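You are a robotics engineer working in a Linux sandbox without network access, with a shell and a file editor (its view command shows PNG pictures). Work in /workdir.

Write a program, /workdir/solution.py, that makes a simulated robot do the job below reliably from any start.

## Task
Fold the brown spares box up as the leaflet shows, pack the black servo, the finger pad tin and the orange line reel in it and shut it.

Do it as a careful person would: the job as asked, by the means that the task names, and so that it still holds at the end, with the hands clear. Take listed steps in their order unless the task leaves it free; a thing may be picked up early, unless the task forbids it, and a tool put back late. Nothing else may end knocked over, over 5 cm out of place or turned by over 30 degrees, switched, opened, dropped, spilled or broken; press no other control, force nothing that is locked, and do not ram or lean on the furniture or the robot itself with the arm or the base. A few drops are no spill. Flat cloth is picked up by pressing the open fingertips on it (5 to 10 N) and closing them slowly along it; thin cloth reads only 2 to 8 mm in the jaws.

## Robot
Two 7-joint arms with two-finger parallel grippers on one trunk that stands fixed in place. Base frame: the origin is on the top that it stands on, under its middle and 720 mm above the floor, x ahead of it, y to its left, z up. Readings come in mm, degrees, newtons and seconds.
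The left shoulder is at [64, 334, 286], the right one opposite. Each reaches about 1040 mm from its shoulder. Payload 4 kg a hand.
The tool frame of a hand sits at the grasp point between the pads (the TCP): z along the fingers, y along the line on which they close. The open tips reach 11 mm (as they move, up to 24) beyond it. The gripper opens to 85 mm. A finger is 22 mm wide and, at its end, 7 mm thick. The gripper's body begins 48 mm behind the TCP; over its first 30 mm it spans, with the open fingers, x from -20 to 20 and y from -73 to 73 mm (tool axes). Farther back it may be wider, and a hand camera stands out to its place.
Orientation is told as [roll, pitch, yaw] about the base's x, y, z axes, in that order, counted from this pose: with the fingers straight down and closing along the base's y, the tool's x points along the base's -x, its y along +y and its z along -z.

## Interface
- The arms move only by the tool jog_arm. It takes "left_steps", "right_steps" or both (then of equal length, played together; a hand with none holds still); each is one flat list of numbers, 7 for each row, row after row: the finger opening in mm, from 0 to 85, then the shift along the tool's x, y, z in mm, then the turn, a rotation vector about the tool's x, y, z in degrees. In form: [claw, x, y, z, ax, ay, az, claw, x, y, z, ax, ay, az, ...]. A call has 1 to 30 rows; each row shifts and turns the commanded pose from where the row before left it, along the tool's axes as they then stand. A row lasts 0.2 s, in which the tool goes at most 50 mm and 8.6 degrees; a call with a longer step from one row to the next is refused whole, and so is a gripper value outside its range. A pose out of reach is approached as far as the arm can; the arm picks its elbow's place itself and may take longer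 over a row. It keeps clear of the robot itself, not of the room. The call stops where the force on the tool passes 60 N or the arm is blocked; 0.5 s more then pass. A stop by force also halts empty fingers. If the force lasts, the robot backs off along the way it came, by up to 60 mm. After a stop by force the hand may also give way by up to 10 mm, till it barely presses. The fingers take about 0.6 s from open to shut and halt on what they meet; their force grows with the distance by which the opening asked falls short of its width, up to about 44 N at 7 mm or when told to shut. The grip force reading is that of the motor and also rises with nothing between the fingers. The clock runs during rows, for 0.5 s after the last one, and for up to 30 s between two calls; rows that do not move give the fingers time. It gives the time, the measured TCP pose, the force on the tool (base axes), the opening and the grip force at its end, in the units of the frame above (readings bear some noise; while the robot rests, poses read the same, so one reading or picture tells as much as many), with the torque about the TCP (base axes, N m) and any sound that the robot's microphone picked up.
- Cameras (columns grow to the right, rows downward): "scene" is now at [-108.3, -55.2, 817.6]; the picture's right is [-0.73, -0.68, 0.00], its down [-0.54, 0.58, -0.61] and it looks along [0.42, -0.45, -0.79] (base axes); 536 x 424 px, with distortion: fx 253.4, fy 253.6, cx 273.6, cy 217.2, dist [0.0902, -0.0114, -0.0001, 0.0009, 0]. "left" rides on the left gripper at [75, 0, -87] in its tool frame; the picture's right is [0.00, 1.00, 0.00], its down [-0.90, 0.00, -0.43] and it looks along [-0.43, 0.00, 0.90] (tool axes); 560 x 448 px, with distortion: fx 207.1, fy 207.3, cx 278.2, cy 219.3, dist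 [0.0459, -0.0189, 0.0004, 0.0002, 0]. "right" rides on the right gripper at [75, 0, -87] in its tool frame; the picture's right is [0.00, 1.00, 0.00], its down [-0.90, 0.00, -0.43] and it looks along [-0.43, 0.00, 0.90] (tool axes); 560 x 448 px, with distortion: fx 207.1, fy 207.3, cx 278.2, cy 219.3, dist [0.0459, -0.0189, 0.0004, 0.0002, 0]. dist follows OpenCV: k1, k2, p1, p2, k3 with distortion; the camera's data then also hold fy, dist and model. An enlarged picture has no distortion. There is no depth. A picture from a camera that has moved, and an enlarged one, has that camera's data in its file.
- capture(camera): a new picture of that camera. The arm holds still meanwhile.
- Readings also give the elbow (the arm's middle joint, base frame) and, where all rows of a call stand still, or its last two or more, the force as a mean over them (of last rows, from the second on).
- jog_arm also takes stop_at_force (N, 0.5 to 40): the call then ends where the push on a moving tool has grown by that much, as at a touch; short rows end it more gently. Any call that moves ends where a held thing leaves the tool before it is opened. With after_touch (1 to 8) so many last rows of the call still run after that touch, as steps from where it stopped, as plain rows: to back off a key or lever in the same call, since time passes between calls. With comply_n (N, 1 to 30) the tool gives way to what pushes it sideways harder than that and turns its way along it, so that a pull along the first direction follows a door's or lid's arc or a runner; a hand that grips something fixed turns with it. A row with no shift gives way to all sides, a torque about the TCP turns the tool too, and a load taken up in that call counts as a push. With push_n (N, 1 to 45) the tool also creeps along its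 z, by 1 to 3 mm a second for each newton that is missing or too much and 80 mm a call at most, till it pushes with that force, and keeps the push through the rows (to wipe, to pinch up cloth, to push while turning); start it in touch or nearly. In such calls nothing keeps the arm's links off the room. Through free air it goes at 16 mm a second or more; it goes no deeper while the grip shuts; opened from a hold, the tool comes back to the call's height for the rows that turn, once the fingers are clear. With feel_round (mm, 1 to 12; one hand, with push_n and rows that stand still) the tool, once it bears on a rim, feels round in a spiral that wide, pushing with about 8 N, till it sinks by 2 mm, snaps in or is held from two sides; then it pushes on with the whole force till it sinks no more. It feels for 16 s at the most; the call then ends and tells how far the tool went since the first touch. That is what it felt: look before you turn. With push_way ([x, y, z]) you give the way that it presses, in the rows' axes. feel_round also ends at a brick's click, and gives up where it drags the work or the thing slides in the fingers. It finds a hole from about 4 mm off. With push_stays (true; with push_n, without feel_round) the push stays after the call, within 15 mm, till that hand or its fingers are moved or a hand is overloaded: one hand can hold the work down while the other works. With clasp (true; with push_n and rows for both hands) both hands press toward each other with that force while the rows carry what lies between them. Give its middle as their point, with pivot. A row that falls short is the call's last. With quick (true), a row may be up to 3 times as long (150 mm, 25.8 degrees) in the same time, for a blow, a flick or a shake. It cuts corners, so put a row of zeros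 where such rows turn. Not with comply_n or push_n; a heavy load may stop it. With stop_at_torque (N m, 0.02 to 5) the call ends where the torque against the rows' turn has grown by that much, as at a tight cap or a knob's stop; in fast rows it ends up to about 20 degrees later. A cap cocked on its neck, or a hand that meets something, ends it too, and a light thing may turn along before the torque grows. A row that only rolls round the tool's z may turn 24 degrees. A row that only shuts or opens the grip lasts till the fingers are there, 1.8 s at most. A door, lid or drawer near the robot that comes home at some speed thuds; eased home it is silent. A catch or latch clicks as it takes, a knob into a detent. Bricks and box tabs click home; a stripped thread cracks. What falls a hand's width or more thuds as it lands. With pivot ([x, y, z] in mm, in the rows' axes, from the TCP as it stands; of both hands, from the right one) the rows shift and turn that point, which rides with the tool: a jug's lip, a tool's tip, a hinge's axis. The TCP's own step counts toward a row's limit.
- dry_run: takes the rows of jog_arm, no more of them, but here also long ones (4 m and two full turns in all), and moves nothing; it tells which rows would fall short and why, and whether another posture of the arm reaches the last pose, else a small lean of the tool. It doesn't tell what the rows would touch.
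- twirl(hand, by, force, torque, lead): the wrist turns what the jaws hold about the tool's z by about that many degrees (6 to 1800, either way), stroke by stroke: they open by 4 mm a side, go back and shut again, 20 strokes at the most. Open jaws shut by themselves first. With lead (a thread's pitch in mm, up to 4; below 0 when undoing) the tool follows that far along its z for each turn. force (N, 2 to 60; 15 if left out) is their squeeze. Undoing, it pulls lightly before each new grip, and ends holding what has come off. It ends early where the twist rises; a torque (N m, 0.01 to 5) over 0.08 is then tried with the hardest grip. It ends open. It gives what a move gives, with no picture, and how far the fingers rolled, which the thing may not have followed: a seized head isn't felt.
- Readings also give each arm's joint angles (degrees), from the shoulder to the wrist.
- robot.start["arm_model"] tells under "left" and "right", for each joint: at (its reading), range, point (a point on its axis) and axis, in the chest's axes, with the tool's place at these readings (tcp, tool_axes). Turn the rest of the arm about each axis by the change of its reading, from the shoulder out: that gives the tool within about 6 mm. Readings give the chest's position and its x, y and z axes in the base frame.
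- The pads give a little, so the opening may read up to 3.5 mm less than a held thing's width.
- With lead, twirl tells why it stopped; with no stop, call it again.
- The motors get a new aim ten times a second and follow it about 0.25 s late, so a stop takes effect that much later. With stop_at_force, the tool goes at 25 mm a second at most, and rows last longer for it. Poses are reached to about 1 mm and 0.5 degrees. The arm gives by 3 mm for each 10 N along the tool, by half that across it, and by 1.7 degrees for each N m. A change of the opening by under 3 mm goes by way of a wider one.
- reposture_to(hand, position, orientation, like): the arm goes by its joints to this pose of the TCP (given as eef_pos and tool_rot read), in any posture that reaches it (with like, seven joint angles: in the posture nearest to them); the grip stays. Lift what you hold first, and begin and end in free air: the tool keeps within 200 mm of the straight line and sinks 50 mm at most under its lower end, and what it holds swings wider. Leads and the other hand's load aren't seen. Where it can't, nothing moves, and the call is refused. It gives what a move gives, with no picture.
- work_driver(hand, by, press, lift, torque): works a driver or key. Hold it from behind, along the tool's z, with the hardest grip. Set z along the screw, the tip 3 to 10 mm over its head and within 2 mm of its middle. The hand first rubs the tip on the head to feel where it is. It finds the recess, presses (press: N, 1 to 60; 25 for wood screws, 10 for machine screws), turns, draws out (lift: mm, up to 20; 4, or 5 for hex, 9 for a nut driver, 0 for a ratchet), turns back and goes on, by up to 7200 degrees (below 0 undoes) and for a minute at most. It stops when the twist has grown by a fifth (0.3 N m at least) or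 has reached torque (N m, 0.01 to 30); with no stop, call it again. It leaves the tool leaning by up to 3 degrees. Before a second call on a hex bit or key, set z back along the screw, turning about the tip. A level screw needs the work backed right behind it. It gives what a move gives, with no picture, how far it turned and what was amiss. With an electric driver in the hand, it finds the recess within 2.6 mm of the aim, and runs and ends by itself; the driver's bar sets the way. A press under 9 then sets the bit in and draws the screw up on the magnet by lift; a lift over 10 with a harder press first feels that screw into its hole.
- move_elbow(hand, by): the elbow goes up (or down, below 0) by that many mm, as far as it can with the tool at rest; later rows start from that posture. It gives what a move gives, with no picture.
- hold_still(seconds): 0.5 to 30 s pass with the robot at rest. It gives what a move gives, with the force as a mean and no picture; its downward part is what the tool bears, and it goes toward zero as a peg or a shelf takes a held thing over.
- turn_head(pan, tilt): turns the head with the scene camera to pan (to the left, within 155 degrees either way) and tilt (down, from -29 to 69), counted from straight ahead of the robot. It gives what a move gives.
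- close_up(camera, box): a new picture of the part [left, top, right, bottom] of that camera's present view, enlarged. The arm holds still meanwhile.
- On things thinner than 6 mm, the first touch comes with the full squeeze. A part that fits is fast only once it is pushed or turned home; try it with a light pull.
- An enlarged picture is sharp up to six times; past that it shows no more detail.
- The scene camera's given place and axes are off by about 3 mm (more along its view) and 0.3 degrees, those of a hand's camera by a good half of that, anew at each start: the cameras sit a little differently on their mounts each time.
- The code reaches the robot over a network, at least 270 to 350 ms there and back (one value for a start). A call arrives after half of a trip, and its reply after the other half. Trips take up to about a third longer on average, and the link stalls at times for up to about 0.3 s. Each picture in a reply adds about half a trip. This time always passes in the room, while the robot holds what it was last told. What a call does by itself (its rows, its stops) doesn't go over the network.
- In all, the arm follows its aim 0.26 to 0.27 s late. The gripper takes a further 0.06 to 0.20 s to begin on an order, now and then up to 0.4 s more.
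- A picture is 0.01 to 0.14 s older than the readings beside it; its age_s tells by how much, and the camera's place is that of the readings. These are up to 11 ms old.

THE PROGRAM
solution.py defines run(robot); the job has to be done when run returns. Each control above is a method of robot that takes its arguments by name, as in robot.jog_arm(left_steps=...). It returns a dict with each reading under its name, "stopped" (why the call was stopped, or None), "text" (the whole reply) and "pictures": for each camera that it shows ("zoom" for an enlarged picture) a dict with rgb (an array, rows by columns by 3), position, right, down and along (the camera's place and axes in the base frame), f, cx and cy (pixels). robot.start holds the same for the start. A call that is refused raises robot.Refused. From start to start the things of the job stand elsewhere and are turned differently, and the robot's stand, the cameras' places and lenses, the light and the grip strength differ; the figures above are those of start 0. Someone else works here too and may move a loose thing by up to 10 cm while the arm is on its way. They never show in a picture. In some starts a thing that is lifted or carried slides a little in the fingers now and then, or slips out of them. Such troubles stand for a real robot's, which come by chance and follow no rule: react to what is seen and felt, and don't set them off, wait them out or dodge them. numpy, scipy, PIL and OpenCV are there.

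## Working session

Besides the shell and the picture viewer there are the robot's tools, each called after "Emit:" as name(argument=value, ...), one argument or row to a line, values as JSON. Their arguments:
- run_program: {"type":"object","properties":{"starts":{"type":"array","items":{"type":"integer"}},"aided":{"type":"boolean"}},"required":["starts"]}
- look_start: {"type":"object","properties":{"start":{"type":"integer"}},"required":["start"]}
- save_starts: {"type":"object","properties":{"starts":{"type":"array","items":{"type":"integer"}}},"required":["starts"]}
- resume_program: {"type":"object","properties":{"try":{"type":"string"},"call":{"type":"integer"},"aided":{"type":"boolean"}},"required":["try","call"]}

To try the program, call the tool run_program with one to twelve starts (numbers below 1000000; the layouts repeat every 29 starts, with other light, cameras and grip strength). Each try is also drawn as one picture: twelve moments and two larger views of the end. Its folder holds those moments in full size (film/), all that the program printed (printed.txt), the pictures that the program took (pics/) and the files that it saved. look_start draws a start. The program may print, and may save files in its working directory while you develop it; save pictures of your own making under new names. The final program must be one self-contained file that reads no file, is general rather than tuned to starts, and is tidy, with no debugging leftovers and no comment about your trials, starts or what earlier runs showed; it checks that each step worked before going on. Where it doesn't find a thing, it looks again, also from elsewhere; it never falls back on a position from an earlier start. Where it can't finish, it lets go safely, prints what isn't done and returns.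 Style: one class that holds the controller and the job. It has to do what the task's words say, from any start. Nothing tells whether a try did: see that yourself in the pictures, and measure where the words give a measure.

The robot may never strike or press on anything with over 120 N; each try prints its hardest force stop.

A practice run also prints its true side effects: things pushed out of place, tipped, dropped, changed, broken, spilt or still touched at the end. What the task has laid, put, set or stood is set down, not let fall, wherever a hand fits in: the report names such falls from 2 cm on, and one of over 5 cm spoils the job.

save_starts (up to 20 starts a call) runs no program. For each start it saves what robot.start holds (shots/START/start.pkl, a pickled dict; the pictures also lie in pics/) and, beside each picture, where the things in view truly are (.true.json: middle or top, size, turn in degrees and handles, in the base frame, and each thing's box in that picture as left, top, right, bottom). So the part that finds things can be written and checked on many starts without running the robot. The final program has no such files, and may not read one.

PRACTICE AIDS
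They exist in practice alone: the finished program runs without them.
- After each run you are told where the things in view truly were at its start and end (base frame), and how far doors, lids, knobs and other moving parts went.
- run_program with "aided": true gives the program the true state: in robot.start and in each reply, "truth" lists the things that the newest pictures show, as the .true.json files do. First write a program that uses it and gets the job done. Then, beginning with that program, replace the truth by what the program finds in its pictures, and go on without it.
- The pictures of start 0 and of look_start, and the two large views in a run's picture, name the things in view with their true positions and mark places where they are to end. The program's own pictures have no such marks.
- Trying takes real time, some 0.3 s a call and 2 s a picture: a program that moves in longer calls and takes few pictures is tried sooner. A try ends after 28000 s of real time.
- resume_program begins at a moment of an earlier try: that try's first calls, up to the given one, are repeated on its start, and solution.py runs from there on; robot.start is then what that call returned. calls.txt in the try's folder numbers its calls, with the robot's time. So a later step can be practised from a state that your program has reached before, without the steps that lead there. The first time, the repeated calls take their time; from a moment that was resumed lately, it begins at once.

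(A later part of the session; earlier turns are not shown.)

```bash
cd /workdir; cat src/d_see.py
```

```text
    # ------------------------------------------------------------------ seeing

    def view(self, picture):
        """A picture freed of distortion, as its projection and masks of the kinds of colour.

        Colours are judged against the green of the table. What the robot hides is left out.
        """
        lens = np.array([(picture["f"], 0, picture["cx"]), (0, picture.get("fy", picture["f"]), picture["cy"]), (0, 0, 1)])
        rgb = cv2.GaussianBlur(picture["rgb"].astype(np.float32), (0, 0), .7) + 4
        rgb = cv2.undistort(rgb, lens, vec(*picture.get("dist", (0,) * 5)))
        seen = cv2.erode((rgb.min(-1) > 3.9).astype(np.uint8), np.ones((3, 3), np.uint8))
        rgb = np.maximum(rgb, 4)
        a, b = np.log(rgb[..., 1] / rgb[..., 0]), np.log(rgb[..., 1] / rgb[..., 2])
        green = (a > .18) & (a < .55) & (b > .1) & (rgb[..., 1] > 45)
        a0, b0, g0 = [np.median(c[green]) for c in (a, b, rgb[..., 1])] if green.sum() > 2000 else (.33, .25, 100)
        a, b, light = a - a0, b - b0, rgb.max(-1) / g0
        view = dict(eye=vec(*picture["position"]), matrix=lens @ [picture["right"], picture["down"], picture["along"]])
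        view["seen"], view["table"] = seen, (np.abs(a) < .15) & (np.abs(b) < .15) & (light > .25) & (seen > 0)
        seen[self.silhouette(view, self.finger_shapes()) > 0] = 0
        for centre, radius in self.robot_balls():
            u, v, depth = self.project(view, centre)
            if depth > radius + 15 and np.hypot(u - lens[0, 2], v - lens[1, 2]) < 3 * lens[0, 0]:
                stretch = np.linalg.norm(centre - view["eye"]) / depth
                cv2.circle(seen, (int(u), int(v)), int(lens[0, 0] * radius * stretch / depth), 0, -1)
        seen = seen > 0
        card = np.clip(-(a + .25) / .12, -1, 1) * (seen & (a > -.72) & (a < .2) & (b > -.13) & (b < .4) & (light > .1))
        view.update(seen=seen, card=card, green=seen & (a > -.15), ground=view["table"] | (card > .9) & (b > 0) & (a > -.62),
                    white=seen & (np.abs(a + .32) < .12) & (b < -.06) & (b > -.35) & (light > .7),
                    orange=seen * (b > -.05) * np.clip(-(a + .56) / .1, 0, 1), purple=seen & (a < -.3) & (b < -.42))
        neutral = seen & (np.abs(a + .29) < .15) & (b > -.45)
        view.update(black=neutral & (b < -.14) & (light < .55), grey=neutral & (b < -.02) & (light > .6))
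        return view

    def finger_shapes(self):
        """Convex bodies that cover the fingers as they stand."""
        bodies = []
        for hand in HANDS:
            (p, R), half = self.pose(hand), self.reply[hand + "_gripper_width"] / 2
            tip = finger_reach(2 * half)
            cuts = [(13, half - 2, half + 9, tip + 1), (14, half - 2, half + 13, tip - 30),
                    (13, half - 2, half + 24, tip - 33), (25, 0, 80, -72)]
            cuts = np.array([[(x, y, z) for x in (-a, a) for y in (b, c)] for a, b, c, z in cuts]).reshape(2, 8, 3)
            bodies += [p + body * (1, side, 1) @ R.T for body in cuts for side in (-1, 1)]
        return bodies

    def robot_balls(self):
        """Middles and radii of balls that cover the trunk, and the arms down to the fingers."""
        bars, balls = self.posts[:-1], []
        for hand in HANDS:
            p, R = self.pose(hand)
            elbow = vec(*self.reply[hand + "_elbow"])
            bars += [(self.shoulder[hand], elbow, 62), (elbow, p - WRIST_TO_TCP * R[:, 2], 54)]
            balls += zip(self.hand_balls(p, R)[8:], HAND_BALLS[8:, 3] + 2)
        return balls + [(centre, radius) for a, b, radius in bars for centre in np.linspace(a, b, 24)]

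    def look(self, *cameras):
        views = [self.view(self.call("capture", camera=camera)["pictures"][camera]) for camera in cameras]
        return [self.crop(view) for view in views] if self.leaflet else views

    def crop(self, view):
        """Leaves out of a view what lies beyond the table's walls, and the leaflet."""
        grid = self.table_grid(0.0, 20.0)
        top = self.silhouette(view, [grid[self.table_gaps(grid).min(-1) > 5]])
        leaflet = np.concatenate(self.leaflet_shape(vec(*self.leaflet[0][:2], heading_of(self.leaflet[1]))))
        middle = leaflet.mean(0)
        free = top > self.silhouette(view, [leaflet + 22 * unit(leaflet - middle)])
        return {key: value * free if np.shape(value) == free.shape else value for key, value in view.items()}

    @staticmethod
    def project(view, points):
        """Pixel columns, rows and depths of base frame points."""
        u, v, depth = np.moveaxis((points - view["eye"]) @ view["matrix"].T, -1, 0)
        return u / np.maximum(depth, 1), v / np.maximum(depth, 1), depth

    def sample(self, view, image, points):
        """Values of an image of this view at base frame points; zero outside it."""
        u, v, depth = self.project(view, points)
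        rows, columns = image.shape
        inside = (depth > 1) & (u > 0) & (v > 0) & (u < columns - 1) & (v < rows - 1)
        return image[np.clip(v + .5, 0, rows - 1).astype(int), np.clip(u + .5, 0, columns - 1).astype(int)] * inside

    def silhouette(self, view, bodies):
        """The mask of what these convex bodies, each a set of points, cover in a view."""
        mask = np.zeros(view["seen"].shape, np.uint8)
        u, v, depth = self.project(view, np.concatenate(bodies))
        pixels, first = (16 * np.c_[u, v]).astype(np.int32), 0
        for body in bodies:
            part = slice(first, first + len(body))
            ahead, first = pixels[part][depth[part] > 10], part.stop
            if len(ahead) > 2:
                cv2.fillConvexPoly(mask, cv2.convexHull(ahead), 1, shift=4)
        return mask

    def fit(self, views, scores, shape, start, strides, finest, doubt=lambda q: 0):
        """Finds the x, y, turn and further angles at which a shape covers most of what the scores favour.

        Gives them with that sum, and with the share of the covered scores that agree.
        """
        scores = [score.astype(np.float32) for score in scores]
        moves = [m for m in itertools.product((-1, 0, 1), repeat=3) if any(m)]
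        moves = np.pad(sorted(moves, key=np.count_nonzero), ((0, 0), (0, len(start) - 3)))
        moves = np.r_[moves, np.eye(len(start))[3:], -np.eye(len(start))[3:]] * strides

        def covered(q, images):
            bodies = shape(q)
            masks = [self.silhouette(view, bodies) for view in views]
            return sum(cv2.mean(image, mask)[0] * cv2.countNonZero(mask) for image, mask in zip(images, masks))

        q, best, scale = start, covered(start, scores) - doubt(start), 1.0
        while scale >= finest:
            before = best
            for move in moves * scale:
                while True:
                    worth = covered(q + move, scores) - doubt(q + move)
                    if worth <= best + .5:
                        break
                    q, best = q + move, worth
            scale = scale if best > before + 5 / scale ** .5 else scale / 2
        return q, best, covered(q, scores) / max(covered(q, [np.abs(score) for score in scores]), 1)

    def table_grid(self, height, spacing=8.0):
        return np.stack(np.broadcast_arrays(np.arange(-500, 1250, spacing)[:, None], np.arange(-1150, 1150, spacing), height), -1)

    def find_table(self, views):
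        """The table top as four edges (outward normal, offset), the long one at the robot last."""
        grid = self.table_grid(0.0)
        top = np.any([self.sample(view, view["table"], grid) for view in views], 0)
        top = cv2.morphologyEx(top.astype(np.uint8), cv2.MORPH_OPEN, np.ones((5, 5), np.uint8))
        count, labels, stats, _ = cv2.connectedComponentsWithStats(top)
        points = grid[np.isin(labels, [i for i in range(1, count) if stats[i, 4] > 400])][:, :2]
        if len(points) < 2000:
            raise Setback("the table top was not seen")
        angles = np.radians(np.arange(0, 90, .5))[:, None] + np.arange(4) * np.pi / 2
        normals = np.stack([np.cos(angles), np.sin(angles)], -1)
        offsets = np.percentile(normals @ points[::3].T, 99.7, axis=-1) + 4
        best = np.argmin((offsets[:, 0] + offsets[:, 2]) * (offsets[:, 1] + offsets[:, 3]))
        edges = np.c_[normals[best], offsets[best]]
        front = np.argmin(edges[:, 2] + 3 * (edges[:, 2] + np.roll(edges[:, 2], 2)))
        self.table = np.roll(edges, 3 - front, 0)

    def densest(self, views, images, height, size, spacing=8.0, near=(0 * Z, np.inf)):
        """The spot over the table, within a circle, around which these images of the views hold most, and their share there."""
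        grid = self.table_grid(height, spacing)
        found = [self.sample(view, image.astype(np.float32), grid) for view, image in zip(views, images)]
        found = np.max(found, 0).clip(0) + np.min(found, 0).clip(None, 0)
        found *= (self.table_gaps(grid).min(-1) > 0) & (self.trunk_gap(grid * (1, 1, 0)) > 20)
        found = cv2.GaussianBlur(found, (0, 0), size / spacing / 3) * (np.linalg.norm((grid - near[0])[..., :2], axis=-1) < near[1])
        return grid.reshape(-1, 3)[np.argmax(found)] * (1, 1, 0), found.max()

    @staticmethod
    def placed(bodies, q):
        """Bodies shifted and turned to a place given as x, y and turn."""
        c, s = np.cos(np.radians(q[2])), np.sin(np.radians(q[2]))
        return [body @ ((c, s, 0), (-s, c, 0), (0, 0, 1)) + (q[0], q[1], 0) for body in bodies]

    def leaflet_shape(self, q):
        half, foot, lean, top = LEAFLET
        faces = [np.array([(x, side * foot * (1 - t) + lean * t, top * t) for x in np.linspace(-half, half, 6) for t in (0, .5, 1)])
                 for side in (-1, 1)]
        return self.placed(faces, q)

    def find_leaflet(self, views):
        spot = self.densest(views, [view["white"] for view in views], 130.0, 250)[0]
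        scores = [view["white"] * 1.0 - view["green"] for view in views]
        fits = [self.fit(views, scores, self.leaflet_shape, vec(*spot[:2], yaw), (48, 48, 12), .25) for yaw in range(0, 360, 45)]
        q, _, agreed = self.fit(views, scores, self.leaflet_shape, max(fits, key=lambda f: f[1])[0], (12, 12, 3), .1)
        if agreed < .7:
            raise Setback("the leaflet was not seen")
        self.leaflet = vec(*q[:2], 0), turn(Z, q[2])

    def box_shape(self, q, angles):
        """The panels as sets of points, with the middle of the blank at a slide place."""
        key = tuple(angles.items())
        if key != self.shaped[0]:
            frames = self.panel_frames(angles)
            self.shaped = key, [PANEL_POINTS[name] @ R.T + t - 85 * Y for name, (R, t) in frames.items()]
        return self.placed(self.shaped[1], q)

    def fit_box(self, views, start, angles, stride, finest):
        """Fits the box's place and, in fine strides, the panels that may sag; gives the sum, both and the agreeing share."""
        locked = TRAY if "front wall" in self.done else ()
        loose = [name for name in angles if name not in locked and stride < 10]
        scores, begun = [view["card"] for view in views], vec(*start, *(angles[name] for name in loose))

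        def bent(q):
            return {**angles, **dict(zip(loose, q[3:]))}

        q, worth, _ = self.fit(views, scores, lambda q: self.box_shape(q, bent(q)), begun,
                               stride * vec(1, 1, .25, *[1.5] * len(loose)), finest / stride,
                               lambda q: 2 * np.square(q - begun)[3:].sum())
        shape = self.box_shape(q, bent(q))
        masks = [self.silhouette(view, shape) for view in views]
        wrong = sum(np.clip(score * (1 - 2.0 * mask), 0, 1).sum() for score, mask in zip(scores, masks))
        return worth, q[:3], bent(q), 1 - wrong / max(sum(score.clip(0).sum() for score in scores), 1)

    def search_box(self, views, *known):
        """The rough slide place of the box, near the known ones or anywhere on the table."""
        spot = self.densest(views, [view["card"] > .5 for view in views], 0.0, 400)[0]
        starts = [*known, *(vec(*spot[:2], yaw) for yaw in range(0, 360, 45))]
        fits = [self.fit_box(views, q, angles, 48, 6) for q in starts for angles in self.guesses]
        return max(fits, key=lambda f: f[0])[1]

    def find_box(self, cameras):
        """Looks at the box and finds its place, and which of the guesses at its panels' angles fits best.

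        Where the outline does not agree with the pictures, the head looks too and the search goes wider.
        """
        views, q = self.look(*cameras), self.as_slide(self.place)
        for least in (.975, .94, .88):
            if least == .94:
                q = self.fit_box(views, q, self.guesses[0], 24, 3)[1]
            if least == .88:
                self.face(self.place[0])
                views += self.look("scene")
                q = self.search_box(views, q)
            fits = [self.fit_box(views, q, angles, 4, .5) for angles in self.guesses]
            best = int(np.argmax([fit[0] for fit in fits]))
            _, q, angles, agreed = fits[best]
            if agreed > least:
                self.relocate(q)
                self.angles, self.guesses = angles, [self.guesses[best]]
                return
        raise Setback("the box was not seen")

    def relocate(self, q):
        """Takes a slide place as the place of the box; what lies in it has gone with it."""
        origin, axes = self.from_slide(q)
        for name in filter(self.is_inside, self.items):
            (centre, yaw), turned = self.items[name], axes @ self.place[1].T
            self.items[name] = origin + turned @ (centre - self.place[0]), yaw + heading_of(turned)
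        self.place = origin, axes

    def face(self, point):
        """Turns the head toward a point on the table."""
        x, y, z = point - self.head
        self.call("turn_head", pan=float(np.clip(np.degrees(np.arctan2(y, x)), -120, 120)),
                  tilt=float(np.clip(np.degrees(np.arctan2(-z, np.hypot(x, y))), 35, 62)))

    def item_shape(self, name, q, level):
        radius, height = ITEMS[name][1:]
        if name == SERVO:
            outlines = [[(x, y) for x in (-a, a) for y in (b, c)] for a, b, c in SERVO_BLOCKS]
        else:
            outlines = [[(radius * np.cos(a), radius * np.sin(a)) for a in np.arange(16) * np.pi / 8]]
        return self.placed([np.array([(x, y, level + z) for x, y in outline for z in (0, height)]) for outline in outlines], q)

    def spot_item(self, name, views):
        """Finds a thing roughly, by its colour; one that has fallen may lie upside down. Tells whether it was seen."""
        near = (self.place[0], 110) if name in self.packed else (self.place[0], np.inf)
        for colour, enough in ITEM_COLOURS[name][:1 + (name in self.fallen)]:
            marks = [view[colour] - 3.0 * (view["orange"] + view["purple"]) * (name == TIN) for view in views]
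            spot, share = self.densest(views, marks, ITEMS[name][2], 45, 4.0, near)
            if share > enough:
                self.items[name] = spot + CARD * self.on_card(spot) * Z, self.items.get(name, (None, 0.0))[1]
                return True
            near = near if name in self.packed else (self.fallen.get(name), 260)
        return False

    def find_item(self, name, views):
        """Finds a thing in close views and fits its outline; tells whether it was seen."""
        if not self.spot_item(name, views):
            return False
        spot = self.items[name][0]
        others = [body for other, (centre, yaw) in self.items.items() if other != name
                  for body in self.item_shape(other, vec(*centre[:2], yaw), centre[2])] + [spot[None]]
        scores = [(view["seen"] > view["ground"] + self.silhouette(view, others)) * 1.0 - view["ground"] for view in views]
        fits = [self.fit(views, scores, lambda q: self.item_shape(name, q, spot[2]), vec(*spot[:2], yaw),
                         (4, 4, 12 * (name == SERVO)), .1) for yaw in (range(0, 360, 45) if name == SERVO else [0])]
        q, _, agreed = max(fits, key=lambda f: f[1])
        if agreed > .6 and np.linalg.norm(q[:2] - spot[:2]) < 28:
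            self.items[name] = vec(*q[:2], spot[2]), q[2]
        return True

    def on_card(self, spot):
        x, y, _ = (spot - self.place[0]) @ self.place[1]
        return abs(x) < 92 and -97 < y < 329

    def lookout(self, views, visited):
        """The hand and a new pose from which to see most of the table that these views do not show well."""
        grid = self.table_grid(10.0, 40.0)
        grid = grid[(self.table_gaps(grid).min(-1) > 20) & (self.leaflet_gap(grid) > 0) & (self.trunk_gap(grid) > 20)]
        shown = [self.sample(view, view["seen"], grid) * np.interp(np.linalg.norm(grid - view["eye"], axis=1), (450, 700), (1, .85))
                 for view in views]
        q = np.array(list(itertools.product(np.arange(-120, 121, 20), (300, 420, 540), (290, 400), [0], [0], [0])), float)
        best = []
        for hand in HANDS:
            p, R = self.from_polar(hand, q)
            gain = np.exp(-(np.linalg.norm((p[:, None] - grid)[..., :2], axis=-1) / 220) ** 2) @ (1 - np.max(shown, 0))
            gain *= self.air_gap(hand, p, R, self.aim[hand].width, self.aim[OTHER[hand]]) > 15
            for place in visited:
                gain *= np.clip(np.linalg.norm((p - place)[:, :2], axis=1) / 250, 0, 1) ** 2
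            best.append((gain.max(), hand, Aim(p[np.argmax(gain)], R[np.argmax(gain)], self.aim[hand].width)))
        return max(best, key=lambda entry: entry[0])[1:]

    def seek_items(self, views):
        """Looks for the things whose places are not known, from ever other places."""
        visited = []
        while True:
            missing = [name for name in ITEMS if name not in self.items and not self.spot_item(name, views)]
            if not missing:
                return
            if len(visited) > 6:
                raise Setback(f"the {missing[0]} was not seen")
            hand, aim = self.lookout(views, visited)
            visited.append(aim.p)
            self.bring({hand: aim})
            self.face(aim.p * (1, 1, 0))
            views = views + self.look(hand, "scene")
```

```bash
cd /workdir; cat src/e_move.py src/f_carry.py
```

```text
    # ------------------------------------------------------------------ moving

    def call(self, name, **arguments):
        reply = getattr(self.robot, name)(**arguments)
        self.reply = reply if "left_eef_pos" in reply else self.reply
        self.clicks += str(reply.get("heard")).count("click")
        return reply

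    def pose(self, hand):
        turned = Rotation.from_euler("xyz", self.reply[hand + "_tool_rot"], degrees=True).as_matrix()
        return vec(*self.reply[hand + "_eef_pos"]), turned @ DOWN

    def force(self, hand):
        return vec(*self.reply[hand + "_wrist_force"])

    def settle(self, *hands):
        """After a move that was cut short, takes the measured poses as the aims."""
        for hand in hands:
            self.aim[hand] = Aim(*self.pose(hand), self.aim[hand].width)

    def chain(self, hand, angles):
        """The TCP, the tool's axes, the joints' places and the Jacobian at these joint angles."""
        model = self.arm_model[hand]
        R, shift, points, axes = np.eye(3), self.chest, [], []
        for angle, at, point, axis in zip(angles, model["at"], np.array(model["point"]), np.array(model["axis"])):
            points.append(R @ point + shift)
            axes.append(R @ unit(axis))
            R = R @ turn(axis, angle - at)
            shift = points[-1] - R @ point
        p = R @ model["tcp"] + shift
        return p, R @ np.transpose(model["tool_axes"]), np.array(points), np.r_[np.cross(axes, p - points).T, np.transpose(axes)]

    def give(self, hand):
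        """The matrix that tells how far a hand yields, where it now is, to a force on it."""
        _, R, _, J = self.chain(hand, self.reply[hand + "_joint angles"])
        return 1e-6 * J[:3] @ J[:3].T + .16 * np.eye(3) + .12 * np.outer(R[:, 2], R[:, 2])

    def shifted(self, hand, shift, step=45):
        aim = self.aim[hand]
        return aim._replace(p=aim.p + shift, step=step)

    def rows(self, hand, way):
        """The rows that lead a hand through these aims, each with the aim that it reaches."""
        p, R = self.aim[hand][:2]
        rows = []
        for aim in way:
            twist = Rotation.from_matrix(R.T @ aim.R).as_rotvec()
            n = int(np.ceil(max(1, np.linalg.norm(aim.p - p) / aim.step, np.degrees(np.linalg.norm(twist)) / 8.4)))
            shift, part = (aim.p - p) / n, Rotation.from_rotvec(twist / n).as_matrix()
            for _ in range(n):
                row = [aim.width, *(shift @ R), *np.degrees(twist / n)]
                p, R = p + shift, R @ part
                rows.append((row, Aim(p, R, aim.width)))
        return rows

    def move(self, ways, **options):
        """Leads the hands through their lists of aims, together; tells whether they got through."""
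        rows = {hand: self.rows(hand, way) for hand, way in ways.items()}
        count = max(map(len, rows.values()))
        for part in rows.values():
            last = part[-1][1]
            part += [([last.width] + [0] * 6, last)] * (count - len(part))
        for first in range(0, count, 30):
            parts = {hand: part[first:first + 30] for hand, part in rows.items()}
            self.call("jog_arm", **options,
                      **{hand + "_steps": [float(x) for row, _ in part for x in row] for hand, part in parts.items()})
            self.aim.update({hand: part[-1][1] for hand, part in parts.items()})
            if self.reply["stopped"] or any(self.lag(hand) > 12 + 2 * np.linalg.norm(self.force(hand)) for hand in rows):
                self.settle(*(HANDS if self.reply["stopped"] else rows))
                return False
        return True

    def must_move(self, ways):
        if not self.move(ways):
            raise Setback(f"a move ended early ({self.reply['stopped'] or 'out of reach'})")

    def slip_to(self, hand, aim):
        """Goes on to an aim also where the robot halts because the card has slid between the fingers."""
        for _ in range(3):
            if self.move({hand: [aim]}) or "held thing" not in str(self.reply["stopped"]):
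                break
        if self.reply["stopped"]:
            raise Setback(f"a move ended early ({self.reply['stopped']})")

    def lag(self, hand):
        return np.linalg.norm(self.pose(hand)[0] - self.aim[hand].p)

    def polar(self, hand, aim):
        """A pose as bearing, distance and height of the wrist from the shoulder, heading and lean."""
        span = aim.p - WRIST_TO_TCP * aim.R[:, 2] - self.shoulder[hand]
        bearing = np.degrees(np.arctan2(span[1], span[0]))
        local = turn(Z, -bearing) @ aim.R
        lean = -unit(local[:2, 2]) * np.degrees(np.arccos(np.clip(-local[2, 2], -1, 1)))
        heading, roll = -heading_of(self.tool_turn(0.0, lean).T @ local), self.posture(hand, aim.p, aim.R)[2]
        return vec(bearing, np.hypot(*span[:2]), span[2], roll + wrap(heading - roll), *lean)

    def from_polar(self, hand, q):
        flat = q.reshape(-1, 6)
        about = turn(Z, flat[:, 0])
        R = about @ self.tool_turn(flat[:, 3], flat[:, 4:])
        p = self.shoulder[hand] + about[..., 0] * flat[:, 1:2] + flat[:, 2:3] * Z + WRIST_TO_TCP * R[..., 2]
        return p.reshape(*q.shape[:-1], 3), R.reshape(*q.shape[:-1], 3, 3)

    def air_gap(self, hand, p, R, width, *others):
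        """Least clearance of an arm in free air, from everything, with the other arm at these aims.

        What is carried also keeps away from the table's open edge.
        """
        balls, ease = self.arm_shape(hand, p, R, width)
        gap = np.minimum.reduce([ease + 10, self.room_gap(hand, balls), balls[..., :4, 2].min(-1) - 40])
        if self.carrying and self.carrying[0] == hand:
            gap = np.minimum(gap, np.maximum(self.table_gaps(p)[..., 3] / 8 + 10, 9))
        if self.angles:
            gap = np.minimum(gap, self.card_gap((balls[..., :14, :] - self.place[0]) @ self.place[1], self.angles))
        for other in others:
            gap = np.minimum(gap, self.ball_gap(balls, self.arm_shape(OTHER[hand], *other[:3])[0]) - 8)
        return gap

    def arms_apart(self, hand, aim, other):
        return self.ball_gap(self.arm_shape(hand, *aim[:3])[0], self.arm_shape(OTHER[hand], *other[:3])[0])

    def route(self, hand, start, goal, other):
        """Aims that lead a hand through free air to its goal, or None."""
        a, b = self.polar(hand, start), self.polar(hand, goal)
        width = max(start.width, goal.width)
        ends = [self.air_gap(hand, *aim[:2], width, other) for aim in (start, goal)]
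        if ends[1] < -12 or self.arms_apart(hand, goal, other) < 2:
            return None
        t = np.linspace(0, 1, 25)
        rise = 5 * (np.abs(b - a) / (6, 45, 45, 8, 8, 8)).max()
        need = np.minimum.reduce([ends[0] - 3 + rise * t, ends[1] - 3 + rise * (1 - t), 0 * t + 22])
        bumps = np.stack([np.interp(t, (0, .25, .75, 1), weights) for weights in ((0, 1, 0, 0), (0, 0, 1, 0))], 1)
        line, rng = a + t[:, None] * (b - a), np.random.default_rng(2)
        bend, best = np.zeros((1, 2, 6)), None
        for spread in (1, .6, 3, 1.5, .6, .3, 0):
            q = line + bumps @ bend
            lack = np.maximum(need - self.air_gap(hand, *self.from_polar(hand, q), width, other), 0).max(1)
            cost = lack + (np.abs(np.diff(q, axis=1)) / (6, 45, 45, 8, 8, 8)).max(2).sum(1) / 3
            k = np.argmin(cost)
            best = (lack[k], q[k], bend[k])
            if lack[k] < 1:
                break
            noise = rng.normal(size=(120, 1, 6)) + .6 * rng.normal(size=(120, 2, 6))
            noise[0] = 0
            bend = bend[k] + spread * noise * (14, 60, 60, 25, 10, 10) * rng.uniform(.3, 1, (120, 1, 1))
        if best[0] > 14:
            return None
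        q = best[1]
        effort = np.r_[0, np.cumsum(1e-6 + self.efforts(*self.from_polar(hand, q)))]
        marks = np.linspace(0, effort[-1], int(effort[-1]) + 2)[1:]
        p, R = self.from_polar(hand, np.stack([np.interp(marks, effort, column) for column in q.T], 1))
        return [Aim(*pose, goal.width, 49) for pose in zip(p, R)]

    @staticmethod
    def efforts(p, R):
        """How many rows the stretches between these poses take."""
        angles = np.degrees(Rotation.from_matrix(np.swapaxes(R[:-1], 1, 2) @ R[1:]).magnitude())
        return np.maximum(np.linalg.norm(np.diff(p, axis=0), axis=1) / 44, angles / 7.8)

    def aside(self, hand, *others):
        """A pose out of the way for a hand, on its own side, with the other arm at these aims."""
        q = np.array(list(itertools.product(np.arange(-96, 97, 12), (320, 400, 480), (170, 260, 330),
                                            (-70, 0, 70), [0], [0])), float)
        p, R = self.from_polar(hand, q)
        gap = self.air_gap(hand, p, R, self.aim[hand].width, *others)
        far = (np.abs(q - self.polar(hand, self.aim[hand])) / (6, 45, 45, 8, 8, 8)).max(1)
        apart = np.min([np.linalg.norm((p - other.p)[:, :2], axis=1) for other in others], 0)
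        across = np.maximum(250 - p[:, 1] * np.sign(self.shoulder[hand][1]), 0)
        k = np.argmin(far / 2 + across / 12 - np.minimum(gap, 40) - np.minimum(apart, 350) / 12)
        return Aim(p[k], R[k], self.aim[hand].width)

    def plans(self, goals):
        """Orders of single moves that may bring the hands to their goals, the shortest first."""
        for order in itertools.permutations(goals):
            if len(order) == 2 or self.arms_apart(order[0], goals[order[0]], self.aim[OTHER[order[0]]]) > 70:
                yield [(hand, goals[hand]) for hand in order]
        for order in itertools.permutations(goals):
            hand, other = order[0], OTHER[order[0]]
            yield [(other, self.aside(other, self.aim[hand], goals[hand]))] + [(h, goals[h]) for h in order]
        for order in itertools.permutations(goals):
            hand, other = order[0], OTHER[order[0]]
            away = self.aside(other, goals[hand])
            yield [(hand, self.aside(hand, self.aim[other], away)), (other, away)] + [(h, goals[h]) for h in order]

    def bring(self, goals):
        """Brings one hand or both through free air to these aims; a hand that is in the way goes aside."""
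        for plan in self.plans(goals):
            aims, legs = dict(self.aim), []
            for hand, goal in plan:
                way = self.route(hand, aims[hand], goal, aims[OTHER[hand]])
                if way is None:
                    break
                aims[hand] = goal
                legs += [{hand: part} for part in self.portions(way)]
            else:
                for leg in legs:
                    self.must_move(leg)
                    self.raise_elbows()
                return
        raise Setback("no free way for the arms")

    @staticmethod
    def portions(way, most=14):
        count = -(-len(way) // most)
        return [way[k * len(way) // count:(k + 1) * len(way) // count] for k in range(count)]

    def raise_elbows(self):
        """Puts an elbow that has drifted sideways back on top, where the clearances count on it."""
        for hand in HANDS:
            off = self.posture(hand, *self.pose(hand))[1] - self.reply[hand + "_elbow"]
            if np.linalg.norm(off) > 80:
                self.call("move_elbow", hand=hand, by=float(off[2] + 30))

    def loaded(self, hand, aim, force, step=5):
        """The aim at which a hand that stands at this aim's pose bears that force; a stretched arm gets less."""
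        beyond = self.give(hand) @ force
        return aim._replace(p=aim.p - beyond * min(1, MOST_GIVE / (np.linalg.norm(beyond) + 1e-9)), step=step)

    def bear(self, hand, force):
        """The aim at which a hand that presses on the card comes to bear that force, or as much of it as its arm can."""
        give, p = self.give(hand), self.pose(hand)[0]
        beyond = p - self.aim[hand].p - give @ self.force(hand) + np.outer(np.linspace(1, .4, 25), give @ force)
        return self.aim[hand]._replace(p=p - beyond[np.argmax(np.linalg.norm(beyond, axis=1) < MOST_GIVE)], step=3)

    def press(self, hand, held, force):
        """The aims that bring a hand down on the card with that force."""
        return [held._replace(p=held.p + 6 * Z, step=30), self.loaded(hand, held, force * Z, 6)]

    def lift_off(self, *hands):
        """Lifts these hands straight up and clear, one after the other."""
        ways, wait = {}, 0
        for hand in hands:
            p = self.pose(hand)[0]
            ways[hand] = [self.aim[hand]] * wait + [self.aim[hand]._replace(p=vec(*p[:2], z), step=step)
                                                    for z, step in ((p[2] + 10, 14), (max(100, p[2] + 55), 25))]
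            wait = len(self.rows(hand, ways[hand]))
        self.must_move(ways)

    def pinch(self, hand, width=0.0):
        """Shuts the fingers on the card where they stand, or opens them that wide."""
        self.pinching = None if width else hand
        self.must_move({hand: [self.aim[hand]._replace(width=width)]})

    # ------------------------------------------------------------------ carrying the things

    def grip_poses(self, name, centres, headings, lean):
        """Tool poses that hold a thing which stands at these places, and their clearances by hand."""
        R = turn(Z, headings + 180.0) @ turn(Y, lean) @ DOWN
        tilt = np.radians(abs(lean))
        p = centres + (5 + 9 * np.cos(tilt) + 11 * np.sin(tilt)) * Z - 12 * R[..., 2]
        width = ITEMS[name][0]
        balls = self.hand_balls(p, R, width)
        near = self.card_gap((balls - self.place[0]) @ self.place[1], self.angles)
        for other, (centre, _) in self.items.items():
            if other != name:
                away = np.linalg.norm((balls[:, :2] - centre)[..., :2], axis=-1).min(1)
                near = np.minimum(near, away - ITEMS[other][1] - 13)
        gaps = {}
        for hand in HANDS:
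            shape, ease = self.arm_shape(hand, p[:, None] + np.outer((0, 75), Z), R[:, None], width)
            gaps[hand] = np.minimum(np.minimum(ease, self.room_gap(hand, shape)).min(1), 2 * near + 8)
        return p, R, gaps

    def plan_carry(self, name, spots, costs):
        """The best hand to take a thing and set it on one of these spots, with both poses and where it ends; or None."""
        centre, yaw = self.items[name]
        headings = yaw + np.arange(0, 360, 90 if name == SERVO else 20)
        crosswise = np.sin(np.radians(headings - yaw)) ** 2 * (name == SERVO)
        centres = centre - 5 * np.outer(crosswise, turn(Z, yaw)[:, 1])
        spot, heading = np.array(list(itertools.product(range(len(spots)), np.arange(0, 360, 30 if len(spots) > 1 else 10)))).T
        best = (0.0, None)
        for lean in (0.0, 14.0, -14.0, 28.0, -28.0, 42.0, -42.0):
            p, R, take = self.grip_poses(name, centres, headings, lean)
            q, Q, leave = self.grip_poses(name, spots[spot], heading, lean)
            for hand in HANDS:
                there = (np.linalg.norm(p + 75 * Z - self.aim[hand].p, axis=1) < 60) & (self.twists(R, self.aim[hand].R) < 12)
                takes = np.minimum(take[hand], 30) + 12 * there * (take[hand] > 5) - 15 * crosswise - 99 * (take[hand] <= 0)
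                i = np.argmax(takes)
                swing = np.abs(wrap(heading - headings[i])) / 60
                worths = np.minimum(leave[hand], 30) + takes[i] - costs[spot] - swing - (lean / 8) ** 2 + 100
                j = np.argmax(worths * (leave[hand] > 0))
                if min(take[hand][i], leave[hand][j]) > 0 and worths[j] > best[0]:
                    best = (worths[j], (hand, Aim(p[i], R[i]), Aim(q[j], Q[j]), (spots[spot[j]], yaw + heading[j] - headings[i])))
        return best[1]

    @staticmethod
    def twists(R, other):
        """The angles between tool axes."""
        return np.degrees(np.arccos(np.clip(((R * other).sum((-1, -2)) - 1) / 2, -1, 1)))

    def carry(self, name, spots, costs):
        """Takes a thing and sets it on the best of these spots; tells whether a hand reaches both."""
        hand = None
        for _ in range(5):
            plan = self.plan_carry(name, spots, costs)
            if plan is None:
                return False
            take, leave, end = plan[1:]
            above = Aim(take.p + 75 * Z, take.R, ITEMS[name][0])
            if hand == plan[0] and np.linalg.norm(above.p - self.aim[hand].p) < 30 and self.twists(above.R, self.aim[hand].R) < 25:
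                break
            hand = plan[0]
            self.bring({hand: above})
            views = self.look(hand)
            if not self.find_item(name, views):
                del self.items[name]
                self.seek_items(views + self.look("scene"))
                hand = None
        else:
            raise Setback(f"the {name} did not stay where it was seen")
        self.must_move({hand: [above, take._replace(width=above.width, step=25)]})
        self.carrying = hand, name, take
        del self.items[name]
        self.must_move({hand: [take]})
        self.check_grip()
        self.must_move({hand: [self.shifted(hand, 75 * Z, 25)]})
        self.carry_to(leave)
        self.set_down(leave.p[2])
        self.items[name], views = end, self.look(hand)
        if not self.find_item(name, views):
            del self.items[name]
            raise Setback(f"the {name} was not seen where it was set down")
        self.review(views)
        return True

    def check_grip(self):
        """Makes sure that what is carried is still in the hand; else notes where it was lost."""
        hand, name, _ = self.carrying
        if self.reply[hand + "_gripper_width"] < 8 or "held thing" in str(self.reply["stopped"]):
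            self.carrying, self.fallen[name] = None, self.pose(hand)[0]
            raise Setback(f"the {name} is not in the hand")

    def carry_to(self, aim):
        self.check_grip()
        self.bring({self.carrying[0]: aim._replace(p=aim.p + 75 * Z)})

    def set_down(self, height):
        """Lowers what is carried till it is felt to stand, with the TCP about at that height, and lets go."""
        hand, name, _ = self.carrying
        self.check_grip()
        self.move({hand: [self.shifted(hand, (height + 22 - self.aim[hand].p[2]) * Z, 25)]})
        self.check_grip()
        self.move({hand: [self.shifted(hand, -30 * Z, 2.5)]}, stop_at_force=4)
        self.note("set down", hand)
        self.carrying = None
        if name in self.fallen:
            self.fallen[name] = self.aim[hand].p
        self.slip_to(hand, self.aim[hand]._replace(width=ITEMS[name][0]))
        self.lift_off(hand)

    def room_for(self, points, paths):
        """How far points on the table are from where the flat blank goes on these slide paths."""
        origin, axes = self.from_slide(np.concatenate(paths))
        local = np.einsum("kij,nki->nkj", axes, points[:, None] - origin)[..., :2]
        return np.linalg.norm(local - np.clip(local, (-141, -200), (141, 371)), axis=-1).min(1)

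    def park(self, name, paths):
        """Sets a thing on a free spot of the table, off these slide paths."""
        spots = self.table_grid(0.0, 30.0).reshape(-1, 3)
        spots = spots[(self.table_gaps(spots).min(-1) > 55) & (self.leaflet_gap(spots) > 80) & (self.trunk_gap(spots) > 70)]
        for other, (centre, _) in self.items.items():
            spots = spots[np.linalg.norm(spots - centre, axis=1) > (105 if other != name else 0)]
        room = self.room_for(spots, paths)
        far = np.linalg.norm(spots - paths[-1][-1] * (1, 1, 0), axis=1) + np.linalg.norm(spots - self.items[name][0], axis=1) / 2
        costs = np.maximum(110 - room, 0) / 3 + np.maximum(130 - self.table_gaps(spots)[:, 3], 0) / 6 + far / 40
        order = [k for k in np.argsort(costs) if room[k] > 78][:240:3]
        if not order or not self.carry(name, spots[order], costs[order]):
            raise Setback(f"no free spot was found for the {name}")

    def clear_way(self, paths, later):
        """Takes the loose things off these slide paths and, where it can, off the later ones too."""
        for name in ITEMS:
            if not self.is_inside(name) and self.room_for(self.items[name][0][None], paths)[0] < 64:
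                for count in range(len(later), -1, -1):
                    try:
                        self.park(name, paths + later[:count])
                        break
                    except Setback:
                        if self.carrying or name not in self.items or not count:
                            raise

    def is_inside(self, name):
        return "front wall" in self.done and np.abs((self.items[name][0] - self.place[0]) @ self.place[1]).max() < 80

    def spot_for(self, name):
        return self.place[0] + self.place[1] @ PACKED[name]

    def review(self, views):
        """Looks whether the packed things still lie on their spots."""
        for name in list(self.packed):
            if self.spot_item(name, views) and np.linalg.norm(self.items[name][0] - self.spot_for(name)) > 22:
                self.packed.remove(name)

    def pack(self):
        """Sets the things in the box. One that no hand can bring there at once is first set down nearer;
        one that has fallen in is taken up again and set down, unless no hand fits round it."""
        for _ in range(9):
            name = next((name for name in ITEMS if name not in self.packed), None)
            if name is None:
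                return
            carried = self.carry(name, self.spot_for(name)[None], np.zeros(1))
            if self.is_inside(name):
                self.packed.add(name)
            elif not carried:
                self.park(name, [self.as_slide(self.place)[None]])
        raise Setback("the things did not stay in the box")
```

```bash
cd /workdir; cat src/h_fold.py
```

```text
    # ------------------------------------------------------------------ folding

    def posed(self, p, R, step=45.0):
        """The aim for a tool pose that is given in the box frame."""
        return Aim(self.place[0] + self.place[1] @ p, self.place[1] @ R, 0.0, step)

    def take_up(self, name):
        """Chooses how to do a step here, brings both hands over it and looks where the box now is.

        Gives the pushing hand, the holding hand, and the push and the hold in the box frame.
        """
        step = self.step_for(name, self.done)
        for _ in range(3):
            score, hand, i, j = self.rate_step(step, self.place, 0.0)
            if score < 0:
                raise Setback(f"the hands cannot both reach the {name}")
            push, hold = ({key: value[k] for key, value in ways.items() if np.ndim(value)}
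                          for ways, k in ((step["push"], i), (step["hold"], j)))
            goals = {hand: (push["p"][0], push["R"][0]), OTHER[hand]: (hold["p"][0] + HOVER * Z, hold["R"][0])}
            self.bring({h: self.posed(*pose) for h, pose in goals.items()})
            self.find_box(HANDS)
            if all(np.linalg.norm(self.posed(*pose).p - self.aim[h].p) < 14 for h, pose in goals.items()):
                self.expect(name)
                return hand, OTHER[hand], push, hold
        raise Setback("the box did not stay where it was seen")

    def expect(self, name):
        """Sets the guesses for the next look: the step has worked, has got part of the way, or has done nothing."""
        now, before, after = self.guesses[0], self.angles_after(self.done), self.angles_after(self.done + [name])
        changed = {panel: (before.get(panel, 0), angle) for panel, angle in after.items() if before.get(panel) != angle}
        self.guesses = [{**now, **{panel: a + share * (b - a) for panel, (a, b) in changed.items()}} for share in (1, .52, 0)]
        if name == "front wall":
            self.guesses[1:2] = [{**self.guesses[1], **dict(zip(TRAY[4:], angles))} for angles in SPRUNG]

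    def feel_edge(self, hand, held, edge, R, out, squeeze, room=9):
        """Sets the fingertips on the table and pushes them against the card; gives how far its edge is from where it was thought."""
        holder, found = OTHER[hand], np.zeros(3)

        def at(r, force, step):
            return self.loaded(hand, Aim(edge + found + r * out, R), force, step)

        self.must_move({holder: self.press(holder, held, 38), hand: [Aim(edge + (room + 2) * out + 8 * Z, R, 0, 25), at(room, 6 * Z, 4)]})
        for _ in range(3):
            if self.force(hand)[2] > 3:
                break
            found[2] -= 2
            self.must_move({hand: [at(room, 6 * Z, 4)]})
        self.note("down", hand, holder)
        level = self.pose(hand)[0][2] - edge[2]
        brace = self.bear(holder, 38 * Z - .6 * squeeze * out)
        for _ in range(3):
            self.must_move({hand: [at(0, 5 * Z + out, 4), at(0, 4 * Z + squeeze * out, 3)], holder: [self.aim[holder]] * 3 + [brace]})
            self.note("push", hand, holder)
            found += dot(self.pose(hand)[0] - edge - found, out) * out
            if dot(self.force(hand), out) > .55 * squeeze:
                return vec(*found[:2], level)
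        raise Setback("the card's edge was not felt")

    def pry(self, hand, held, crease, R, out, depth, angle, squeeze):
        """Lifts a flap by friction on its edge; gives its crease as it was felt."""
        crease, way = crease + self.feel_edge(hand, held, crease + depth * out, R, out, squeeze), []
        for a in np.radians(np.arange(0, angle + 1, 3)):
            radial, across = np.cos(a) * out + np.sin(a) * Z, np.sin(a) * out - np.cos(a) * Z
            way.append(self.loaded(hand, Aim(crease + depth * radial, R), squeeze * radial + min(24 * a, 5) * across, 45))
        self.must_move({hand: way})
        self.note("pried", hand, OTHER[hand])
        return crease

    def fold_flap(self, name):
        """Pries a side, a wing or the flap up, gets behind its edge and pushes it right over, as it springs half back."""
        hand, holder, push, hold = self.take_up(name)
        most, dwell = next(value for key, value in OVERBEND.items() if name.endswith(key))
        held, depth = self.posed(hold["p"][0], hold["R"][0]), push["depth"]
        out = self.place[1] @ vec(*PANELS[name][2], 0)
        spot, R = self.posed(push["spot"], push["R"][0])[:2]
        crease = self.pry(hand, held, spot + self.tip_offset(R, out), R, out, depth, 36, 18)

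        def at(r, z, force=0 * Z, speed=45):
            return self.loaded(hand, Aim(crease + r * out + z * Z, R), force, speed)

        way = [at(depth + 6, .55 * depth, speed=8), at(depth + 6, 3, speed=12), at(depth - 2, 2, 12 * out, 4)]
        for a in np.radians(np.arange(20, 91, 7)):
            way.append(at(depth * np.cos(a), 2 + min(depth * (np.sin(a) - .26), depth - 17), max(12 - 5 * a, 6) * out))
        self.must_move({hand: way, holder: [self.bear(holder, 38 * Z - 5 * out)]})
        self.note("upright", hand, holder)
        way, radius = [], depth - 12
        for a in np.radians(np.linspace(100, most - 3, 6)):
            force = np.interp(a, np.radians((132, 150)), (6, 20)) if "side" in name else 6
            way.append(at(radius * np.cos(a) + 1.5 * np.sin(a), radius * np.sin(a) + 1.5 - 1.5 * np.cos(a),
                          force * (np.sin(a) * out - np.cos(a) * Z), 8))
        for _ in range(4):
            self.must_move({hand: way})
            corner = self.pose(hand)[0] - crease - 1.5 * Z
            reached = np.degrees(np.arctan2(corner[2], dot(corner, out))) % 360 + 2.3
            self.note(f"over {reached:.1f}", hand, holder)
            if reached > most - 2 or self.force(hand)[2] > 38:
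                break
            way = [self.shifted(hand, -min(1.1 * (most - reached), 6) * Z, 4)]
        if dwell:
            self.must_move({hand: [self.aim[hand]] * dwell})
        self.lift_off(hand, holder)

    def sweep_ear(self, name):
        """Sweeps an ear right round, comes back, and nudges its side upright again."""
        hand, holder, push, hold = self.take_up(name)
        way = [self.posed(*pose) for pose in zip(push["path"], push["turns"])]
        self.must_move({holder: self.press(holder, self.posed(hold["p"][0], hold["R"][0]), 30),
                        hand: [way[0]._replace(step=15)] + way[1:] + way[-1:] * 10})
        self.note("swept", hand, holder)
        wall, out = self.posed(push["p"][-1], push["R"][-1], 20), np.sign(PANELS[name][1][0]) * self.place[1][:, 0]
        self.must_move({hand: way[-2:5:-1] + way[4:0:-3] + [wall._replace(p=wall.p + 20 * out), self.loaded(hand, wall, 6 * out, 6)]})
        self.note("nudged", hand, holder)
        self.must_move({hand: [wall._replace(p=wall.p + 16 * out, step=10)]})
        self.lift_off(hand, holder)

    def roll_front(self, name):
        """Rolls the front strip over the ears, or raises it again if it has sprung back, and locks it."""
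        hand, holder, push, hold = self.take_up(name)
        held, out = self.posed(hold["p"][0], hold["R"][0]), -self.place[1][:, 1]
        spot, R = self.posed(push["spot"], push["R"][0])[:2]
        middle = spot + self.tip_offset(R, out)

        def along(marks, speed):
            return [self.loaded(hand, Aim(middle - y * out + z * Z, R), f * out + g * Z, speed) for y, z, f, g in marks]

        if self.angles.get(name, 0) + self.angles.get("wall top", 0) < 20:
            middle = self.pry(hand, held, middle + 149 * out, R, out, 50.2, 38, 14) - 149 * out
            self.must_move({hand: along(ROLL_START, 6), holder: [self.bear(holder, 38 * Z - 5 * out)]})
            self.note("lifted", hand, holder)
        else:
            self.must_move({holder: self.press(holder, held, 38)})
        way = along(ROLL_AGAIN if self.rolled else ROLL_OVER, 6)
        self.must_move({hand: [way[0]._replace(step=12)] + way[1:6]})
        self.note("upright", hand, holder)
        self.must_move({hand: way[6:]})
        self.note("rolled", hand, holder)
        self.pinch_front(hand, middle - self.tip_offset(R, out), self.place[1] @ push["R"][-1])
        self.lift_off(hand, holder)

    def pinch_front(self, hand, middle, R):
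        """Turns the hand across the wall, comes down astride it, pinches the inner wall home and presses the tabs into their slots."""
        holder, back = OTHER[hand], self.place[1][:, 1]

        def astride(y, z, width, force, step=6):
            p = middle + self.tip_offset(R) + y * back + z * Z + (TIP[2] - finger_reach(width)) * R[:, 2]
            return self.loaded(hand, Aim(p, R, width), force * Z, step)

        self.must_move({hand: [astride(*mark) for mark in OVER_WALL]})
        self.note("opened", hand, holder)
        for mark in ASTRIDE:
            self.slip_to(hand, astride(*mark))
        self.note("astride", hand)
        self.must_move({holder: [self.bear(holder, 3 * Z)._replace(step=8)]})
        self.pinching, self.rolled = hand, True
        self.slip_to(hand, astride(-93, 13, 6, 0, 45))
        self.note("pinched", hand)
        self.slip_to(hand, astride(-93, 8, 6, 36, 3))
        self.note("pushed", hand)
        wall = dot(self.pose(hand)[0] - middle, back)
        self.slip_to(hand, astride(wall, 12, 26, 0, 45))
        self.note("let go", hand)
        self.pinching = None
        self.slip_to(hand, astride(wall, 68, 26, 0, 15))
        self.must_move({hand: [astride(wall, 68, 0, 0), astride(wall, 52, 0, 32, 5)]})
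        self.note("top", hand)

    def crease_back(self, name):
        """Raises the lid by a wing and holds it up for a while, so that it will bend at the foot of the back wall."""
        hand, holder, push, hold = self.take_up(name)
        way = [self.posed(*pose, 16) for pose in zip(push["path"], push["turns"])]
        self.must_move({holder: self.press(holder, self.posed(hold["p"][0], hold["R"][0]), 28),
                        hand: [way[0]._replace(p=way[0].p + 60 * Z, width=36)] * 2 + [way[0]._replace(width=36)]})
        self.pinch(hand)
        self.must_move({hand: way[1:7] + way[6:7] * 10})
        self.note("raised", hand)
        self.must_move({hand: way[7:]})
        self.pinch(hand, 30)
        self.note("let go", hand)
        self.lift_off(hand, holder)

    def shut_lid(self, name):
        """One hand brings the lid over from behind and clamps it; the other bends the flap in behind the front wall."""
        hand, holder, push, hold = self.take_up(name)
        back = self.place[1][:, 1]
        behind, clamp = ([self.posed(*pose, 16) for pose in zip(push[part], push[part + " turns"])] for part in ("behind", "clamp"))
        stop, guide = (self.posed(hold["p"][k], hold["R"][k], 20) for k in (0, -1))

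        def off(aim, shift, step=20):
            return aim._replace(p=aim.p + shift, step=step)

        def tuck(away, step=5):
            return self.loaded(holder, off(guide, -away * back), -2 * back, step)

        self.must_move({hand: [aim._replace(step=40) for aim in behind[:2]],
                        holder: [off(stop, 35 * Z - 12 * back), off(stop, -10 * back), off(stop, 0 * Z, 5)]})
        self.note("behind", hand, holder)
        self.must_move({hand: behind[2:8]})
        self.note("raise", hand, holder)
        self.must_move({hand: behind[8:]})
        self.note("raise", hand, holder)
        self.must_move({hand: [self.loaded(hand, clamp[0], force * Z) for force in (6, 28)]})
        self.note("clamp", hand, holder)
        self.must_move({holder: [self.loaded(holder, stop, -7 * back, 2)]})
        self.note("feel", holder)
        felt = np.clip(dot(self.pose(holder)[0] - stop.p, back), -5, 5)
        guide = off(guide, felt * back)
        self.must_move({holder: [off(stop, -35 * back), off(guide, -50 * back, 30), tuck(20, 10)]})
        self.note("tuck 20", holder)
        self.must_move({holder: [tuck(0, 4)]})
        self.note("tuck 0", holder)
        self.must_move({hand: [self.loaded(hand, aim, 28 * Z) for aim in clamp[1:] for _ in range(2)],
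                        holder: [tuck(0)] * 3 + [tuck(9, 1.5), tuck(25)]})
        self.note("lower", hand, holder)
        top = off(guide, 22 * back - 3 * Z)
        self.must_move({holder: [off(guide, -25 * back + 35 * Z), off(top, 38 * Z), self.loaded(holder, top, 12 * Z)]})
        self.note("press", hand, holder)
        self.must_move({holder: [self.aim[holder]] * 10})
        self.lift_off(hand, holder)

    def fold(self, name):
        """Does a step, and looks whether the card stays as it should."""
        moves = {"front wall": self.roll_front, "back wall": self.crease_back, "lid": self.shut_lid}
        moves.get(name, self.sweep_ear if "ear" in name else self.fold_flap)(name)
        before, (worked, partly, *_) = self.as_slide(self.place), self.guesses
        self.find_box(HANDS)
        self.note("done " + name)
        if "ear" in name and self.angles[name] > 0:
            dragged = self.travel(before, self.as_slide(self.place)) > 22
            self.guesses = [partly if dragged else worked]
            self.angles[name] = self.guesses[0][name]
        if self.angles[name] < next(angle for key, angle in LEAST_ANGLE.items() if name.endswith(key)):
            raise Setback(f"the {name} did not stay folded")
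        if name == "front wall" and self.clicks < 2:
            self.clicks += 1
            raise Setback("the tabs were not heard to click home")
        self.done.append(name)
        self.guesses = [self.angles_after(self.done)]
        self.angles = {**self.guesses[0], name: self.angles[name]}
```

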